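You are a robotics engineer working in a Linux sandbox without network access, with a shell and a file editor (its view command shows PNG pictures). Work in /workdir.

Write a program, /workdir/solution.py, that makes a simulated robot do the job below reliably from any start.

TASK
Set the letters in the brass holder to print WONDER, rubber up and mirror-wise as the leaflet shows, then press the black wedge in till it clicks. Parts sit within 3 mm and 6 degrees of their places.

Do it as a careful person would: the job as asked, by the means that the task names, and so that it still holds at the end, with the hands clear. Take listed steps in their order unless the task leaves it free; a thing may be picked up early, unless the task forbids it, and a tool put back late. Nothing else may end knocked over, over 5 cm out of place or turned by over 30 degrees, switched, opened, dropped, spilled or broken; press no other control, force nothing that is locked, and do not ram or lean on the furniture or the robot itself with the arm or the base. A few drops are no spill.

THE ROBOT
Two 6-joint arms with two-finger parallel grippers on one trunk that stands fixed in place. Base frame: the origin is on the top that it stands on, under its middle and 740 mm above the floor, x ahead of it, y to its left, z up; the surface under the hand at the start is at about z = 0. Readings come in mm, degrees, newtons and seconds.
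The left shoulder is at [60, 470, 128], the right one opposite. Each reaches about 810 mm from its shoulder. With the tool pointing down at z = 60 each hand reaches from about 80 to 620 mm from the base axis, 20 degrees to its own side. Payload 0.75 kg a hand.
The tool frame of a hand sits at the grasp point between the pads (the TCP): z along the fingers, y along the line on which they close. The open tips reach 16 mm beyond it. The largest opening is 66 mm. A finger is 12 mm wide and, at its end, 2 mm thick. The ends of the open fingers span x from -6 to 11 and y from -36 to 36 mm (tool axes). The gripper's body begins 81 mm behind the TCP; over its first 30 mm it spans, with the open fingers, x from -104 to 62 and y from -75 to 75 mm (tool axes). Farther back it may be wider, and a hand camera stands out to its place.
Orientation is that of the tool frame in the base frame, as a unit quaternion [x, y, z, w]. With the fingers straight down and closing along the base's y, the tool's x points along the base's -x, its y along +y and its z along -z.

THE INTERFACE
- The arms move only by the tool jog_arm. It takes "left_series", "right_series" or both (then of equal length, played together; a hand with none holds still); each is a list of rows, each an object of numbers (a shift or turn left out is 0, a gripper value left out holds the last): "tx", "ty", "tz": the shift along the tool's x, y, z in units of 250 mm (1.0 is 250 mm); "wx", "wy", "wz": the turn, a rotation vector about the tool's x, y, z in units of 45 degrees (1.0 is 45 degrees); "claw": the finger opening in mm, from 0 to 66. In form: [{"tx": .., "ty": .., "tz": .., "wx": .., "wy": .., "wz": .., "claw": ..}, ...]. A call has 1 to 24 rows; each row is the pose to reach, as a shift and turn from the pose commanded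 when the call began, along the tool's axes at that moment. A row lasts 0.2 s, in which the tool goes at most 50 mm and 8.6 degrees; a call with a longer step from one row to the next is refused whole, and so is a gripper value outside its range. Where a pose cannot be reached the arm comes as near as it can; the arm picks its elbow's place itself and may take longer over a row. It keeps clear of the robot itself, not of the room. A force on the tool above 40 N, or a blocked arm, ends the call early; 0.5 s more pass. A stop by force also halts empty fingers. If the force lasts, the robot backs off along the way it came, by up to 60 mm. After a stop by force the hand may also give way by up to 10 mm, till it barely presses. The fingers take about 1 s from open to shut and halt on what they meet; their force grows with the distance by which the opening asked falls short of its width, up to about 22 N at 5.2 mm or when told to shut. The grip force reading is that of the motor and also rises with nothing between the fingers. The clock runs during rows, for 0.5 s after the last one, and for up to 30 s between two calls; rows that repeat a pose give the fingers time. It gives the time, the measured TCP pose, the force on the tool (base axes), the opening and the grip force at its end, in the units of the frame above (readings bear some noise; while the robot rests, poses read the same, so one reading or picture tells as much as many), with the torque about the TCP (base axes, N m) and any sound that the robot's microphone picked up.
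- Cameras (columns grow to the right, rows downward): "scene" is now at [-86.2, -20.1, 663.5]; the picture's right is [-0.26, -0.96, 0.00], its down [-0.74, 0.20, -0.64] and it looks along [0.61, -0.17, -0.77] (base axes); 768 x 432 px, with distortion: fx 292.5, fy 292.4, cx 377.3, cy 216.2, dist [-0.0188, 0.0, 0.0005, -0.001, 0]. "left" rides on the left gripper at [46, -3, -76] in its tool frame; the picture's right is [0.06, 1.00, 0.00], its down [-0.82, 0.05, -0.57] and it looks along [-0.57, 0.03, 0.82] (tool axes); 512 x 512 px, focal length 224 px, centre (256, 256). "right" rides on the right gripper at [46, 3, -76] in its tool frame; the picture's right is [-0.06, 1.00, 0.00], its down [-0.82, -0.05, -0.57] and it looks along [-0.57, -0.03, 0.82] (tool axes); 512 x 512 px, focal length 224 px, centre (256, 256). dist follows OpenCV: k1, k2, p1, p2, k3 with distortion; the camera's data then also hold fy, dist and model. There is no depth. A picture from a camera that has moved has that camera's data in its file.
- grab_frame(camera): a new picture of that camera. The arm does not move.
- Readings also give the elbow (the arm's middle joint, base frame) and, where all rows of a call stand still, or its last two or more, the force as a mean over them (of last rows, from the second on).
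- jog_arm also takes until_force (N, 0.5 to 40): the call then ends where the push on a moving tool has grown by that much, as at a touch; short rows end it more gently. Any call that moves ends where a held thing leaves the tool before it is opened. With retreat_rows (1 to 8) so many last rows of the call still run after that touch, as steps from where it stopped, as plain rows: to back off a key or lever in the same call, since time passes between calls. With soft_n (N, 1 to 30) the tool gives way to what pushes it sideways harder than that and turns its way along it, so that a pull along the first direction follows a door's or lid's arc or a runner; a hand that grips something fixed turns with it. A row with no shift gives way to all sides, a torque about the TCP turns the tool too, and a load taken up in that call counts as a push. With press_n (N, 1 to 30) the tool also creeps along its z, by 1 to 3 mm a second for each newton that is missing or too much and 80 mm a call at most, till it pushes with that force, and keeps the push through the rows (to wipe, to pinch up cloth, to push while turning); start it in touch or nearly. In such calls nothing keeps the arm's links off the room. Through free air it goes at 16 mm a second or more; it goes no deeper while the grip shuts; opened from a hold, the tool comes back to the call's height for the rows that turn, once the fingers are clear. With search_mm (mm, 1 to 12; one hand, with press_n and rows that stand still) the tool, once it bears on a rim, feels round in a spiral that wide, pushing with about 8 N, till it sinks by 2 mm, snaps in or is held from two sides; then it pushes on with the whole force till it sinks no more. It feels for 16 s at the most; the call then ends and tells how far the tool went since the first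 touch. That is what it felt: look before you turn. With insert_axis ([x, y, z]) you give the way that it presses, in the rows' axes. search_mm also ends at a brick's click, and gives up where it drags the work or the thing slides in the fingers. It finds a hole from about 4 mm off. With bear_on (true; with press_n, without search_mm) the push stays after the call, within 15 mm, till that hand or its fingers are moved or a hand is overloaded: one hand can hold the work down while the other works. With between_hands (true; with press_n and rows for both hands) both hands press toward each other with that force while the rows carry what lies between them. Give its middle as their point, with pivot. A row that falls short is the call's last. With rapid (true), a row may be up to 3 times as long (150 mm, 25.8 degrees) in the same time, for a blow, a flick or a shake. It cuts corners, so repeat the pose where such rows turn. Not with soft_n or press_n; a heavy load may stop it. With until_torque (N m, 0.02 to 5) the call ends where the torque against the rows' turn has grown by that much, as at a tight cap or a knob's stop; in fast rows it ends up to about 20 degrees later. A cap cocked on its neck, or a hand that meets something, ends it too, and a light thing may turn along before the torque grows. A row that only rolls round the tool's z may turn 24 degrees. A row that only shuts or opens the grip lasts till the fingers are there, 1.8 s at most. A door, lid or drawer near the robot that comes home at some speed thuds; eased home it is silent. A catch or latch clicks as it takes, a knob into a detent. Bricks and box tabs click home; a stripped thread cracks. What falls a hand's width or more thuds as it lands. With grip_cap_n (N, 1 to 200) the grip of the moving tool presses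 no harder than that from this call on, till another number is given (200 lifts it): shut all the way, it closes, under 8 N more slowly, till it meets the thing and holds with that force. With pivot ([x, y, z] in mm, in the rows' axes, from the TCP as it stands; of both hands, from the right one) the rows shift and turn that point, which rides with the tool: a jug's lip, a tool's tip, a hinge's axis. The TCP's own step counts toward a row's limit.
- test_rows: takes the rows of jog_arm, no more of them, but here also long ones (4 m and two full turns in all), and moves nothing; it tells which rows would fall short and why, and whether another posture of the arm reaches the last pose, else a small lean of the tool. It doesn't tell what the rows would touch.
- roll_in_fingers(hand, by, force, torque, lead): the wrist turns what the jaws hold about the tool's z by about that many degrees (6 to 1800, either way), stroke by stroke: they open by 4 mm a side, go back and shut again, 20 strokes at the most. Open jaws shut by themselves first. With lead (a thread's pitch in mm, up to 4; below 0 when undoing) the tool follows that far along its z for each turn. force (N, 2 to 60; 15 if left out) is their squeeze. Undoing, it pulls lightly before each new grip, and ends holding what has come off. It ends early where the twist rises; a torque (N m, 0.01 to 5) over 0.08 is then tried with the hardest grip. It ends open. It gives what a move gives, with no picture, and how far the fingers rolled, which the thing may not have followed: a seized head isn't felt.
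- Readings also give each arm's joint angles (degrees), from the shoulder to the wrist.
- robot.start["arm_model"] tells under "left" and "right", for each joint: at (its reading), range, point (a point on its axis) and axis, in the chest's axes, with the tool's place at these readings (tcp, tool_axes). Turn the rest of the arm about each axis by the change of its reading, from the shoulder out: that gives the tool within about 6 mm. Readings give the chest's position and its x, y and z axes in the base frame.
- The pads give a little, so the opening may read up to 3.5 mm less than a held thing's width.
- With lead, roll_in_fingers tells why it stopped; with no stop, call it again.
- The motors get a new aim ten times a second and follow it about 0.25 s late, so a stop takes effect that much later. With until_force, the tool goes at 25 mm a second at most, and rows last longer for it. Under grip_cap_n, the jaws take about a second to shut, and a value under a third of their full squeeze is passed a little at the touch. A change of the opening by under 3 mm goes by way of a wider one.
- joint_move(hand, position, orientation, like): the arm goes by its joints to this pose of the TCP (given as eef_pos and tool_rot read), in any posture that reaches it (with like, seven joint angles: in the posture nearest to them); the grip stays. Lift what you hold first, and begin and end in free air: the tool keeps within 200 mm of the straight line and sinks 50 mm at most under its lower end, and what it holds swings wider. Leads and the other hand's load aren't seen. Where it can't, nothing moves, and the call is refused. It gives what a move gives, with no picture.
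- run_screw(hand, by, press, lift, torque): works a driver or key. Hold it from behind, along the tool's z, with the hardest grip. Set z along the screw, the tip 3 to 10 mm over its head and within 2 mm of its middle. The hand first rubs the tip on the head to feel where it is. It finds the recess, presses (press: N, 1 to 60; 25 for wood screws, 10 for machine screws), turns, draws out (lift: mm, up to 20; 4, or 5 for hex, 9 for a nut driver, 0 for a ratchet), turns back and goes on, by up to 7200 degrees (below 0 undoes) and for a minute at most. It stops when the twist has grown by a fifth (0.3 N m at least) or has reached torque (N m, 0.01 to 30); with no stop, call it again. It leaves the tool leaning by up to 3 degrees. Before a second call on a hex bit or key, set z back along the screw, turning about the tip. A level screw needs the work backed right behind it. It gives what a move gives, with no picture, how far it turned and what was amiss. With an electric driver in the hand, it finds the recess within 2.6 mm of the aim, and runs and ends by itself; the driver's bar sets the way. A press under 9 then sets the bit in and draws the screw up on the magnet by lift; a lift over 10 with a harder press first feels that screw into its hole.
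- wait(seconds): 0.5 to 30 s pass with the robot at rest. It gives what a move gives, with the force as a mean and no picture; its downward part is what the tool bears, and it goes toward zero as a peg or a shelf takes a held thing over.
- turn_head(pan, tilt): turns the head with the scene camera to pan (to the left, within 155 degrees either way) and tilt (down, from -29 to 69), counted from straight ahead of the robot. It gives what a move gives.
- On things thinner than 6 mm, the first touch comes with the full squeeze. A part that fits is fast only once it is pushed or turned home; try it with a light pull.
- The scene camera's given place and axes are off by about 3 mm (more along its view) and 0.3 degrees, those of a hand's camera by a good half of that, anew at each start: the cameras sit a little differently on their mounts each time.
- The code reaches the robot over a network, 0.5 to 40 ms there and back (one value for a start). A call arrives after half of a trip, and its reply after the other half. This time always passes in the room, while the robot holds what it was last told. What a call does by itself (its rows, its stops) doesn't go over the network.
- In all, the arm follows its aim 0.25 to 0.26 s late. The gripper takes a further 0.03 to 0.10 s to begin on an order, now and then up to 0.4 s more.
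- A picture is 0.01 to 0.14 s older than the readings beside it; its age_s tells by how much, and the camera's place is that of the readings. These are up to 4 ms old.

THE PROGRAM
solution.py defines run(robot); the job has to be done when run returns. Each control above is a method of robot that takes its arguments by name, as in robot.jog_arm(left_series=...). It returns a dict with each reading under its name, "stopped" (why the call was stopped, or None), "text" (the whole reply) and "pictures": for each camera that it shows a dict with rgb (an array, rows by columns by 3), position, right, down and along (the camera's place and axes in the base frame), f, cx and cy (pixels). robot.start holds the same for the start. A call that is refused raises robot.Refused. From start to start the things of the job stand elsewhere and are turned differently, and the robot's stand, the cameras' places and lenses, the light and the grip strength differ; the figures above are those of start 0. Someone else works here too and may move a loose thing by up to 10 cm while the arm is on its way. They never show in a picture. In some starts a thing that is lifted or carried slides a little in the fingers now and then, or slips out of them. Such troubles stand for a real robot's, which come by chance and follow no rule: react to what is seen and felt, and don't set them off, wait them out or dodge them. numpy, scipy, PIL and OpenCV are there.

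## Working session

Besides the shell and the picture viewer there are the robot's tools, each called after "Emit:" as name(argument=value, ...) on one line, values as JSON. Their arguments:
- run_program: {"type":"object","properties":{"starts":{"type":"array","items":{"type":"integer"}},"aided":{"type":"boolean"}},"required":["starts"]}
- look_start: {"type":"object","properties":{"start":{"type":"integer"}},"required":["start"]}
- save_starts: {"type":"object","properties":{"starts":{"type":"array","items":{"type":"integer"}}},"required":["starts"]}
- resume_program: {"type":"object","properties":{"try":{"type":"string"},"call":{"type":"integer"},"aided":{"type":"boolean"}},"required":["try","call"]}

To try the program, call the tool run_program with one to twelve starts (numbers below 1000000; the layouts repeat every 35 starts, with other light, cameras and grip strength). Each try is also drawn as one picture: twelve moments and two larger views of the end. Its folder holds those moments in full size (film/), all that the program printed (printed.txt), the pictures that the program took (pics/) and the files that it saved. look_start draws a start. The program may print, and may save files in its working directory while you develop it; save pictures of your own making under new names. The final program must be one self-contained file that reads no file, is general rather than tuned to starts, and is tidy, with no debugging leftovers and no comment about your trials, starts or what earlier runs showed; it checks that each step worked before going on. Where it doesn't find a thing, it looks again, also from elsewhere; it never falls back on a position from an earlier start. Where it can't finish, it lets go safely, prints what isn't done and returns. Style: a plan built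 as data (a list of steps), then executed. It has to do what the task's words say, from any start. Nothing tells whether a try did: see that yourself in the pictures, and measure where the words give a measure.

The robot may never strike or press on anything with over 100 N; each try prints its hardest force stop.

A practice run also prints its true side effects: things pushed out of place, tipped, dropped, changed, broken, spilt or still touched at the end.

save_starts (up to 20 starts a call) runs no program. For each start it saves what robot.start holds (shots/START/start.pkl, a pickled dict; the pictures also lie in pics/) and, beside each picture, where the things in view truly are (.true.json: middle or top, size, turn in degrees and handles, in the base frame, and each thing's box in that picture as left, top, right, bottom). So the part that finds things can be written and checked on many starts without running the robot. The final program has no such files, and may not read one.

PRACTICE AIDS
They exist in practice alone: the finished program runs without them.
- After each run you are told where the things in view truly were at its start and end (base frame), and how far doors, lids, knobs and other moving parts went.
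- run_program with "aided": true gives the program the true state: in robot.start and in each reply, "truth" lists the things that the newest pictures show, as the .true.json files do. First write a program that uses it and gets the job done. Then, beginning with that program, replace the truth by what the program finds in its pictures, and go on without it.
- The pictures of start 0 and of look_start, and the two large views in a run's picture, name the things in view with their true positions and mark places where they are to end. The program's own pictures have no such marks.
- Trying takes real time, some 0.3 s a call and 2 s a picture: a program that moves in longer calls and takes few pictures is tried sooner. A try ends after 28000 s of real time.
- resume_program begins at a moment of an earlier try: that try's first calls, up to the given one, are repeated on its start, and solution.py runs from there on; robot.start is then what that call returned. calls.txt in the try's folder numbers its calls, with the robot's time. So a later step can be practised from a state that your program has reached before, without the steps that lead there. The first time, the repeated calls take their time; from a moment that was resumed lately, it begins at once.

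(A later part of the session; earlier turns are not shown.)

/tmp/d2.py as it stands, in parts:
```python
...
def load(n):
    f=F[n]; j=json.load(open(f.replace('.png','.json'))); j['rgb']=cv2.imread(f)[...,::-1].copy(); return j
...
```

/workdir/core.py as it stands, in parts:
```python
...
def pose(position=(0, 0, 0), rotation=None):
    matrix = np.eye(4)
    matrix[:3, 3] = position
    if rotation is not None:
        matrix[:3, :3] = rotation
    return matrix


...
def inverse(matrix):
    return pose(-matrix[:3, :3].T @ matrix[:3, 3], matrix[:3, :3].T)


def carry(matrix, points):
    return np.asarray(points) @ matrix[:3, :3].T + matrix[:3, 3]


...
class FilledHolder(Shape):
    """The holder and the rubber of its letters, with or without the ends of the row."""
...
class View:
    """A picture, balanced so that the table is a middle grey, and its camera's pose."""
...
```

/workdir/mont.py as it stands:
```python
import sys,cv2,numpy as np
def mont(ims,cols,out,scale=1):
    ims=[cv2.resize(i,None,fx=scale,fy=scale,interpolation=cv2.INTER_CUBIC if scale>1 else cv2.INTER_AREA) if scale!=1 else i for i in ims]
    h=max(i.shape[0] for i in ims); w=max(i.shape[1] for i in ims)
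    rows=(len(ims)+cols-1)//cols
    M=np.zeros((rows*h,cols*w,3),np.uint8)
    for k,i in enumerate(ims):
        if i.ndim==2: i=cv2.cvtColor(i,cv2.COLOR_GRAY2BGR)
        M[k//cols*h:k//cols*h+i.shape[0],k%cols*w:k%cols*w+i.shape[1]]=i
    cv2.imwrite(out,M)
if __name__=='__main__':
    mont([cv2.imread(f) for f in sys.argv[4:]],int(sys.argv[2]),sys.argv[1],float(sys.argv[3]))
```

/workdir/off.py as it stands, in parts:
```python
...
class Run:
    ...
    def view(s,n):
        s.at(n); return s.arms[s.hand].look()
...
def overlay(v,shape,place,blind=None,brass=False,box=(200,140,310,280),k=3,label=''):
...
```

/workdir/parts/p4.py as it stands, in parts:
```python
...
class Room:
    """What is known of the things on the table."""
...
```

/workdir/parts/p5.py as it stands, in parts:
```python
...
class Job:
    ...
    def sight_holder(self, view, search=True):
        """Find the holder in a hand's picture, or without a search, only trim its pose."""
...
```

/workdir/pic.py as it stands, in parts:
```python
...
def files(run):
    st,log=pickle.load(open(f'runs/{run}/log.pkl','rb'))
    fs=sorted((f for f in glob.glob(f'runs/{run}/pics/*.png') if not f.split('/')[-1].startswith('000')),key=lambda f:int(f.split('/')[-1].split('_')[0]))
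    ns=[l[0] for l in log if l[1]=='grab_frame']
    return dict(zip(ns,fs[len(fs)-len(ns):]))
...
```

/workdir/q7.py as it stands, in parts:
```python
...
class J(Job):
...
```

```bash
cd /workdir && cat q7.py; echo ------; cat h5.py; echo -----; cat off.py; echo ------; cat pic.py; ls runs/035_start122 runs/035_start122/pics | head -60
```

```text
# replay sight_holder on recorded states; compare with the truth (held piece relative to the holder)
from off import *
import glob
NAMES={c:f'letter {c.lower()} stamp' for c in 'WONDERAS'}; NAMES['wedge']='locking wedge'; NAMES['holder']='brass letter holder'
def tp(T,n):
    t=T.get(NAMES[n]); return t and upright(*t['centre'][:2],t['yaw'],t['foot_top_z'][0])
class J(Job):
    def __init__(s): pass
    def level(s,view,place,spread): s.raw=place; return place
def replay(run,only=None,lim=2.5):
  r=Run(run); rec=pickle.load(open(f'runs/{r.run}/rec.pkl','rb')); out=[]
  for i,(n,name,a,k,st) in enumerate(rec):
    if name=='sight_holder' and (not only or n in only):
        v=r.view(n); v.camera=st['camera']; v.tool=st['tool']
        j=J(); j.room=Room(r.arms); j.arm=r.arms[r.hand]; j.arm.tilt_doubt=lambda: st['tilt']; j.held,j.hold=st['held'],st['hold']; j.room.holder=st['holder']; j.room.row=st['row']; j.room.slack=st['slack']; j.raw=None
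        nxt=[q[4]['holder'] for q in rec[i+1:i+2]]
        try: j.sight_holder(v,*a,**k); res='ok' if j.raw is not None else 'skip'
        except Trouble as t: res='FAIL'
        d=carry(inverse(st['holder']),j.room.holder[:3,3]); e=carry(inverse(nxt[0]),j.room.holder[:3,3]) if nxt else np.zeros(3)
        T=r.truth(n); err=np.zeros(3)
        if st['held'] and tp(T,'holder') is not None and tp(T,st['held']) is not None and j.raw is not None:
            mid=(0,0,14); err=carry(inverse(j.raw)@v.tool@inverse(st['hold']),mid)-carry(inverse(tp(T,'holder')),T[NAMES[st['held']]]['centre']); out.append(err)
        if res!='ok' or abs(e[:2]).max()>2 or abs(err[0])>lim: print(r.run,n,a,st['held'],res,'moved',d,'vs old result',e,'ERR',err,flush=True)
  return out
if __name__=='__main__':
  out=[]
  for run in sys.argv[1:]: out+=replay(run)
  print(len(out),np.mean(out,0),np.std(out,0))
------
from q7 import *
r=Run('32.8'); rec=pickle.load(open(f'runs/{r.run}/rec.pkl','rb')); ims=[]
for n,name,a,k,st in rec:
    if name=='sight_holder' and n in (55,61,79):
        v=r.view(n); v.camera=st['camera']; v.tool=st['tool']
        j=J(); j.room=Room(r.arms); j.arm=r.arms[r.hand]; j.arm.tilt_doubt=lambda: st['tilt']; j.held,j.hold=st['held'],st['hold']; j.room.holder=st['holder']; j.room.row=st['row']; j.room.slack=st['slack']; j.raw=None
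        f=View.fit; fits=[]
        def fit(s,*a,**k): x=f(s,*a,**k); fits.append(x); return x
        View.fit=fit
        try: j.sight_holder(v,*a,**k)
        except Trouble: pass
        View.fit=f
        print(n,r.hand,st['tilt'],[(round(x.share,2),x.across,x.pose[2,3].round()) for x in fits])
        shape=FilledHolder(0,0,False)
        ims.append(overlay(v,shape,st['holder'],box=(60,60,460,280),k=2,label='guess'))
        ims.append(overlay(v,shape,j.raw if j.raw is not None else max(fits,key=lambda x:x.share).pose,box=(60,60,460,280),k=2,label='fit'))
mont(ims,2,'my/m1.png',1)
-----
# offline helpers: rebuild views of a logged run
import sys,pickle,re,time,json,cv2; sys.path.insert(0,'/workdir')
from core import *
from pic import files,full
from mont import mont
np.set_printoptions(suppress=True,precision=1,linewidth=200)
class Run:
    def __init__(s,run):
        s.run=run=full(run); s.F=files(run); s.start,s.log=pickle.load(open(f'runs/{run}/log.pkl','rb')); s.Refused=Exception
        s.arms={h:Arm(s,h,[]) for h in SIDE}; s.lines=open(f'runs/{run}/res.txt').read().splitlines()
        for h in SIDE:
            n=[n for n in s.F if h in s.F[n]][0]; s.at(n); s.arms[h].calibrate()
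    def at(s,n):
        f=s.F[n]; j=json.load(open(f.replace('.png','.json'))); j['rgb']=cv2.imread(f)[...,::-1].copy(); s.p=j
        rep=[l[3] for l in s.log if l[0]<n and 'clock' in l[3] and 'right_eef_pos' in l[3]]
        for a in s.arms.values(): a.reply=rep[-1] if rep else s.start
        s.hand='left' if 'left' in f else 'right'
    def grab_frame(s,camera): return {'pictures':{camera:s.p}}
    def view(s,n):
        s.at(n); return s.arms[s.hand].look()
    def truth(s,n):
        return {t['name']:t for t in [l for l in s.log if l[0]==n][0][3].get('truth') or []}
def overlay(v,shape,place,blind=None,brass=False,box=(200,140,310,280),k=3,label=''):
    x0,y0,x1,y1=box
    im=cv2.resize(np.uint8(np.clip(v.rgb[y0:y1,x0:x1,::-1],0,255)),None,fx=k,fy=k,interpolation=cv2.INTER_CUBIC)
    pts,ways,ch=v.edge_points(shape,place,blind)
    if len(pts):
        e,o,c=v.find_edges(place,pts,ways,ch,2,brass)
        for p,q,ok in zip(v.project(carry(place,pts)),e,c):
            cv2.circle(im,tuple(np.int32((p-(x0,y0)+.5)*k)),2,(0,255,0) if ok and np.linalg.norm(p-q)<1 else (0,0,255),-1)
    cv2.putText(im,label,(5,20),0,0.6,(255,0,0),2); return im
------
# pic.py run:n1,n2 run:n3 ... : montage of the pictures taken by (or last before) those call numbers
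import sys,pickle,glob,cv2
from mont import mont
def files(run):
    st,log=pickle.load(open(f'runs/{run}/log.pkl','rb'))
    fs=sorted((f for f in glob.glob(f'runs/{run}/pics/*.png') if not f.split('/')[-1].startswith('000')),key=lambda f:int(f.split('/')[-1].split('_')[0]))
    ns=[l[0] for l in log if l[1]=='grab_frame']
    return dict(zip(ns,fs[len(fs)-len(ns):]))
def full(run): return run if '_' in run else sorted(glob.glob(f'runs/{int(run.split(".")[0]):03d}_start{run.split(".")[1]}'))[0][5:]
if __name__=='__main__':
    ims=[]
    for a in sys.argv[1:]:
        run,ns=a.split(':'); F=files(full(run))
        for n in ns.split(','):
            k=max(k for k in F if k<=int(n)); im=cv2.imread(F[k]); im=im[:330,56:456] if im.shape[0]==512 else cv2.resize(im[:,120:644],(400,330)); im=im.copy(); cv2.putText(im,run+':'+str(k),(5,20),0,0.6,(0,255,0),2); ims.append(im)
    mont(ims,min(4 if len(ims)>6 or len(ims)==4 else 3,len(ims)),'my/m1.png',1 if len(ims)>2 else 1.5)
runs/035_start122:
calls.txt
film
film.png
log.pkl
pics
printed.txt
rec.pkl
res.txt
solution.py

runs/035_start122/pics:
000_left.json
000_left.png
000_right.json
000_right.png
000_scene.json
000_scene.png
001_left.json
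001_left.png
004_right.json
004_right.png
006_scene.json
006_scene.png
008_right.json
008_right.png
011_right.json
011_right.png
013_right.json
013_right.png
015_right.json
015_right.png
026_right.json
026_right.png
032_right.json
032_right.png
037_right.json
037_right.png
041_right.json
041_right.png
045_scene.json
045_scene.png
047_right.json
047_right.png
051_scene.json
051_scene.png
053_right.json
053_right.png
057_scene.json
057_scene.png
059_right.json
059_right.png
063_scene.json
063_scene.png
065_right.json
065_right.png
069_scene.json
069_scene.png
071_right.json
071_right.png
```

```bash
cd /workdir && sed -n 1,60p runs/035_start122/res.txt | cut -c1-220; cat > h10.py <<'E'
from q7 import *
r=Run(sys.argv[1]); rec=pickle.load(open(f'runs/{r.run}/rec.pkl','rb')); ims=[]
ns=[int(x) for x in sys.argv[2].split(',')] if len(sys.argv)>2 else []
for n,name,a,k,st in rec:
    if name=='sight_holder' and (n in ns or not ns):
        v=r.view(n); v.camera=st['camera']; v.tool=st['tool']
        j=J(); j.room=Room(r.arms); j.arm=r.arms[r.hand]; j.arm.tilt_doubt=lambda: st['tilt']; j.held,j.hold=st['held'],st['hold']; j.room.holder=st['holder']; j.room.row=st['row']; j.room.slack=st['slack']; j.raw=None
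        f=View.fit; fits=[]; bl=[]
        def fit(s,*a,**k): x=f(s,*a,**k); fits.append(x); bl.append(a[4]); return x
        View.fit=fit
        try: j.sight_holder(v,*a,**k); res='ok'
        except Trouble: res='FAIL'
        View.fit=f
        print(n,res,r.hand,round(st['tilt'],1),[(round(x.share,2),int(x.count),int(x.across),float(carry(inverse(st['holder']),x.pose[:3,3])[0].round())) for x in fits])
        shape=FilledHolder(len(st['row'][:6]),st['slack'],bool(st['held']))
        if ns:
          ims.append(overlay(v,shape,st['holder'],bl[0],box=(40,0,480,340),k=2,label=f'{n} guess'))
          ims.append(overlay(v,shape,j.raw if j.raw is not None else max(fits,key=lambda x:x.share).pose,bl[0],box=(40,0,480,340),k=2,label='fit'))
if ims: mont(ims,2,'my/m1.png',1)
E
python3 h10.py 35.122
```

```text
  6     4  survey ->  strangers [(472, -170), (415, -303), (337, -410), (395, -153), (410, 217), (168, -328), (269, -20), (203, -178), (221, -47), (377, 22)] H [ 280.7 -119.5    0. ] [0.  0.  0.4]
  8     9  sight_holder -> [ 287.1 -118.7   -2.2] [-0.   0.   2.6] 
  8     9    fit make_out 1.00 n6 a4 [-0.4 -0.1 -1.2] [0.2 0.4 2. ]
  8     9    fit make_out 1.00 n6 a4 [ 0.2 -0.8 -0.2] [ 0.3 -1.4 -6.3]
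  8     9    fit make_out 1.00 n7 a5 [ 0.1 -0.9 -0.8] [ 0.2  0.5 13.3]
  8     9    fit make_out 0.62 n5 a4 [ 0.8  4.2 -5.6] [-0.3  0.4 -3.4]
  8     9  pick R
 10    10   sight_holder -> [ 287.6 -118.6   -2.7] [-0.   0.   2.7] 
 10    10     fit make_out 1.00 n7 a5 [-0.4  0.4 -0.6] [-0.3 -0.3  1.8]
 10    10     fit make_out 1.00 n6 a4 [-0.1 -0.3  0.3] [-0.2 -1.6 -7.3]
 10    10     fit make_out 1.00 n7 a5 [-0.   0.3 -0.9] [-0.3  0.  12.7]
 12    12   study -> A(269,-17,-87) D(403,-148,-68) wedge(377,26,145) O(207,-176,15) W(220,-42,14) strangers [(415, -303), (337, -410), (410, 217), (168, -328), (488, -163)] off [ 0.1  0.2  0.2  0.3  0.2 -0.1]
 14    15   study -> A(269,-17,-87) D(403,-148,-68) wedge(377,26,145) W(220,-42,14) R(176,-329,-176) O(199,-176,15) strangers [(415, -303), (337, -410), (410, 217), (488, -163)] off [ 0.2  0.3  0.3  0.4  0.2 -1.4]
 24    22   study -> A(269,-17,-87) D(403,-148,-68) wedge(377,26,145) W(220,-42,14) R(176,-329,-176) O(199,-176,15) strangers [(415, -303), (337, -410), (410, 217), (488, -163)] off [ 0.2  0.3  0.3  0.4  0.2 -1.4]
 24    22     fit make_out 1.00 n24 a18 [ 1.9 -0.2 -4.6] [ 0.4  1.1 -1. ]
 24    22   sight_piece -> [ 170.5 -330.7   -4.5] [   0.     0.  -176.8] true [ 169. -328.    0.] [  0.   0. 180.]
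 29    24     fit make_out 0.95 n36 a28 [-0.5 -0.5 -0.1] [0.3 1.4 0.9]
 29    24   sight_piece -> [ 168.6 -328.7   -4.6] [   0.     0.  -175.6] true [ 169. -328.    0.] [  0.   0. 180.]
 32    29   take -> R True w 20.7
 33    29  pick -> R right w 20.7 direct 1 hold [ 0.9  0.2 32.7] pitch -12
 33    29  insert R cost 0.0 slack 0 entry 7
 36    36     fit sight_holder 0.78 n43 a0 [-0.   2.4  0.6] [-0.  -0.2  2.1]
 36    36   !! insert the holder is not where it was
 36    36  recover 
 39    41  survey -> A(269,-17,-87) D(403,-148,-68) wedge(377,26,145) W(220,-42,14) O(199,-176,15) strangers [(488, -163), (472, -170), (415, -303), (337, -410), (410, 217), (302, 227)] H [ 287.6 -118.6   -2.7] [-0.   0.
 39    41  insert R cost 0.0 slack 0 entry 7
 41    46     fit sight_holder 0.77 n44 a0 [-0.1  2.2  0.6] [-0.  -0.1  2. ]
 41    46   !! insert the holder is not where it was
 41    46  recover 
 44    51  survey -> A(269,-17,-87) D(403,-148,-68) wedge(377,26,145) W(220,-42,14) O(199,-176,15) strangers [(488, -163), (302, 227), (472, -170), (415, -303), (337, -410), (410, 217)] H [ 287.6 -118.6   -2.7] [-0.   0.
 44    51  insert R cost 0.0 slack 0 entry 7
 46    55     fit sight_holder 0.80 n43 a0 [-0.   2.3  0.6] [-0.  -0.2  2.1]
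 46    55   !! insert the holder is not where it was
 46    55  recover 
 49    60  survey -> A(269,-17,-87) D(403,-148,-68) wedge(377,26,145) W(220,-42,14) O(199,-176,15) strangers [(488, -163), (302, 227), (472, -170), (415, -303), (337, -410), (410, 218)] H [ 287.6 -118.6   -2.7] [-0.   0.
 49    60  insert R cost 0.0 slack 0 entry 7
 51    64   !! insert the holder is not where it was
 51    64  recover 
 54    69  survey -> A(269,-17,-87) D(403,-148,-68) wedge(377,26,145) W(220,-42,14) O(199,-176,15) strangers [(488, -163), (302, 227), (472, -170), (415, -303), (337, -410), (410, 217)] H [ 287.6 -118.6   -2.7] [-0.   0.
 54    69  insert R cost 0.0 slack 0 entry 7
 56    73     fit sight_holder 0.74 n70 a0 [-0.1  1.5  0.3] [-0.   0.1  2.1]
 56    73     fit sight_holder 0.80 n51 a0 [-0.   2.1  0.4] [-0.  -0.1  2.1]
 56    73     fit sight_holder 0.78 n45 a0 [-0.   2.3  0.4] [-0.  -0.2  2.1]
 56    73   !! insert the holder is not where it was
 56    73  recover 
 59    78  survey -> A(269,-17,-87) D(403,-148,-68) wedge(377,26,145) W(220,-42,14) O(199,-176,15) strangers [(488, -163), (302, 227), (472, -170), (415, -303), (337, -410), (410, 217)] H [ 287.6 -118.6   -2.7] [-0.   0.
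 59    78  insert R cost 0.0 slack 0 entry 7
 61    82     fit sight_holder 0.80 n47 a0 [-0.   2.2  0.6] [-0.  -0.4  2.1]
 61    82     fit sight_holder 0.77 n43 a0 [-0.   2.4  0.6] [-0.  -0.4  2.1]
 61    82   !! insert the holder is not where it was
 61    82  recover 
 64    88  survey -> A(269,-17,-87) D(403,-148,-68) wedge(377,26,145) W(220,-42,14) O(199,-176,15) strangers [(488, -163), (472, -170), (415, -303), (337, -410), (410, 217), (301, 227)] H [ 287.6 -118.6   -2.7] [-0.   0.
 64    88  insert R cost 0.0 slack 0 entry 7
 66    92     fit sight_holder 0.78 n47 a0 [-0.1  2.4  0.4] [-0.  0.  2.]
 66    92     fit sight_holder 0.76 n42 a0 [-0.1  2.6  0.4] [-0.  -0.   2.1]
 66    92   !! insert the holder is not where it was
 66    92  recover 
 69    97  survey -> A(269,-17,-87) D(403,-148,-68) wedge(377,26,145) W(220,-42,14) O(199,-176,15) strangers [(488, -163), (472, -170), (415, -303), (338, -410), (410, 217), (302, 227)] H [ 287.6 -118.6   -2.7] [-0.   0.
 69    97  insert R cost 0.0 slack 0 entry 7
 71   101     fit sight_holder 0.77 n44 a0 [-0.   2.2  1. ] [-0.  -0.3  2. ]
8 ok right 4.2 [(np.float64(1.0), 96, 20, 8.0)]
10 ok right 3.0 [(np.float64(1.0), 101, 22, 0.0)]
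36 FAIL right 0.9 [(np.float64(1.0), 74, 0, -0.0), (np.float64(1.0), 74, 0, -5.0), (np.float64(0.83), 74, 0, 5.0), (np.float64(1.0), 76, 0, -10.0), (np.float64(0.89), 67, 0, 10.0), (np.float64(1.0), 76, 0, -15.0), (np.float64(0.87), 60, 0, 15.0), (np.float64(1.0), 75, 0, -20.0), (np.float64(0.86), 55, 0, 20.0), (np.float64(1.0), 75, 0, -25.0), (np.float64(0.83), 49, 0, 25.0), (np.float64(1.0), 75, 0, -30.0), (np.float64(0.78), 43, 0, 30.0)]
41 FAIL right 0.9 [(np.float64(1.0), 74, 0, -0.0), (np.float64(1.0), 74, 0, -5.0), (np.float64(0.91), 75, 0, 5.0), (np.float64(1.0), 73, 0, -10.0), (np.float64(0.9), 69, 0, 10.0), (np.float64(1.0), 74, 0, -15.0), (np.float64(0.87), 62, 0, 15.0), (np.float64(1.0), 75, 0, -20.0), (np.float64(0.85), 56, 0, 20.0), (np.float64(1.0), 74, 0, -25.0), (np.float64(0.81), 50, 0, 25.0), (np.float64(1.0), 75, 0, -30.0), (np.float64(0.77), 44, 0, 30.0)]
46 FAIL right 0.9 [(np.float64(1.0), 73, 0, -0.0), (np.float64(1.0), 73, 0, -5.0), (np.float64(0.92), 72, 0, 5.0), (np.float64(1.0), 73, 0, -10.0), (np.float64(0.89), 67, 0, 10.0), (np.float64(1.0), 73, 0, -15.0), (np.float64(0.88), 61, 0, 15.0), (np.float64(1.0), 73, 0, -20.0), (np.float64(0.86), 54, 0, 20.0), (np.float64(1.0), 73, 0, -25.0), (np.float64(0.81), 48, 0, 25.0), (np.float64(1.0), 73, 0, -30.0), (np.float64(0.8), 43, 0, 30.0)]
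51 FAIL right 0.9 [(np.float64(1.0), 74, 0, -0.0), (np.float64(1.0), 75, 0, -5.0), (np.float64(0.89), 74, 0, 5.0), (np.float64(1.0), 74, 0, -10.0), (np.float64(0.89), 68, 0, 10.0), (np.float64(1.0), 75, 0, -15.0), (np.float64(0.88), 61, 0, 15.0), (np.float64(1.0), 75, 0, -20.0), (np.float64(0.86), 56, 0, 20.0), (np.float64(1.0), 76, 0, -25.0), (np.float64(0.83), 50, 0, 25.0), (np.float64(1.0), 74, 0, -30.0), (np.float64(0.8), 44, 0, 30.0)]
56 FAIL right 0.9 [(np.float64(1.0), 73, 0, -0.0), (np.float64(1.0), 74, 0, -5.0), (np.float64(0.91), 74, 0, 5.0), (np.float64(1.0), 74, 0, -10.0), (np.float64(0.74), 70, 0, 10.0), (np.float64(1.0), 73, 0, -15.0), (np.float64(0.88), 63, 0, 15.0), (np.float64(1.0), 73, 0, -20.0), (np.float64(0.84), 56, 0, 20.0), (np.float64(1.0), 73, 0, -25.0), (np.float64(0.8), 51, 0, 25.0), (np.float64(1.0), 73, 0, -30.0), (np.float64(0.78), 45, 0, 30.0)]
61 FAIL right 0.9 [(np.float64(1.0), 73, 0, -0.0), (np.float64(1.0), 72, 0, -5.0), (np.float64(0.86), 72, 0, 5.0), (np.float64(1.0), 72, 0, -10.0), (np.float64(0.9), 66, 0, 10.0), (np.float64(1.0), 72, 0, -15.0), (np.float64(0.87), 59, 0, 15.0), (np.float64(1.0), 73, 0, -20.0), (np.float64(0.84), 54, 0, 20.0), (np.float64(1.0), 72, 0, -25.0), (np.float64(0.8), 47, 0, 25.0), (np.float64(1.0), 72, 0, -30.0), (np.float64(0.77), 43, 0, 30.0)]
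66 FAIL right 0.9 [(np.float64(1.0), 74, 0, -0.0), (np.float64(1.0), 73, 0, -5.0), (np.float64(0.81), 71, 0, 5.0), (np.float64(1.0), 73, 0, -10.0), (np.float64(0.88), 65, 0, 10.0), (np.float64(1.0), 73, 0, -15.0), (np.float64(0.84), 59, 0, 15.0), (np.float64(1.0), 73, 0, -20.0), (np.float64(0.83), 52, 0, 20.0), (np.float64(1.0), 74, 0, -25.0), (np.float64(0.78), 47, 0, 25.0), (np.float64(1.0), 73, 0, -30.0), (np.float64(0.76), 42, 0, 30.0)]
71 FAIL right 0.9 [(np.float64(1.0), 74, 0, -0.0), (np.float64(1.0), 74, 0, -5.0), (np.float64(0.92), 74, 0, 5.0), (np.float64(1.0), 72, 0, -10.0), (np.float64(0.91), 68, 0, 10.0), (np.float64(1.0), 73, 0, -15.0), (np.float64(0.87), 62, 0, 15.0), (np.float64(1.0), 73, 0, -20.0), (np.float64(0.83), 55, 0, 20.0), (np.float64(1.0), 73, 0, -25.0), (np.float64(0.81), 48, 0, 25.0), (np.float64(1.0), 73, 0, -30.0), (np.float64(0.77), 44, 0, 30.0)]
76 FAIL right 0.9 [(np.float64(1.0), 74, 0, -0.0), (np.float64(1.0), 73, 0, -5.0), (np.float64(0.83), 72, 0, 5.0), (np.float64(1.0), 73, 0, -10.0), (np.float64(0.89), 66, 0, 10.0), (np.float64(1.0), 74, 0, -15.0), (np.float64(0.86), 59, 0, 15.0), (np.float64(1.0), 73, 0, -20.0), (np.float64(0.83), 53, 0, 20.0), (np.float64(1.0), 73, 0, -25.0), (np.float64(0.8), 47, 0, 25.0), (np.float64(1.0), 74, 0, -30.0), (np.float64(0.76), 41, 0, 30.0)]
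81 FAIL right 0.9 [(np.float64(1.0), 74, 0, -0.0), (np.float64(1.0), 73, 0, -5.0), (np.float64(0.9), 73, 0, 5.0), (np.float64(1.0), 74, 0, -10.0), (np.float64(0.89), 68, 0, 10.0), (np.float64(1.0), 74, 0, -15.0), (np.float64(0.88), 61, 0, 15.0), (np.float64(1.0), 74, 0, -20.0), (np.float64(0.86), 55, 0, 20.0), (np.float64(1.0), 74, 0, -25.0), (np.float64(0.82), 49, 0, 25.0), (np.float64(1.0), 75, 0, -30.0), (np.float64(0.78), 43, 0, 30.0)]
```

```bash
cd /workdir && sed -i 's/round(x.share,2)/float(round(x.share,2))/' h10.py && python3 h10.py 35.122 36 && python3 - <<'E'
import cv2
from pic import files
F=files('035_start122'); cv2.imwrite('my/m2.png',cv2.resize(cv2.imread(F[36]),None,fx=2,fy=2))
E
```

```text
36 FAIL right 0.9 [(1.0, 74, 0, -0.0), (1.0, 74, 0, -5.0), (0.83, 74, 0, 5.0), (1.0, 76, 0, -10.0), (0.89, 67, 0, 10.0), (1.0, 76, 0, -15.0), (0.87, 60, 0, 15.0), (1.0, 75, 0, -20.0), (0.86, 55, 0, 20.0), (1.0, 75, 0, -25.0), (0.83, 49, 0, 25.0), (1.0, 75, 0, -30.0), (0.78, 43, 0, 30.0)]
```

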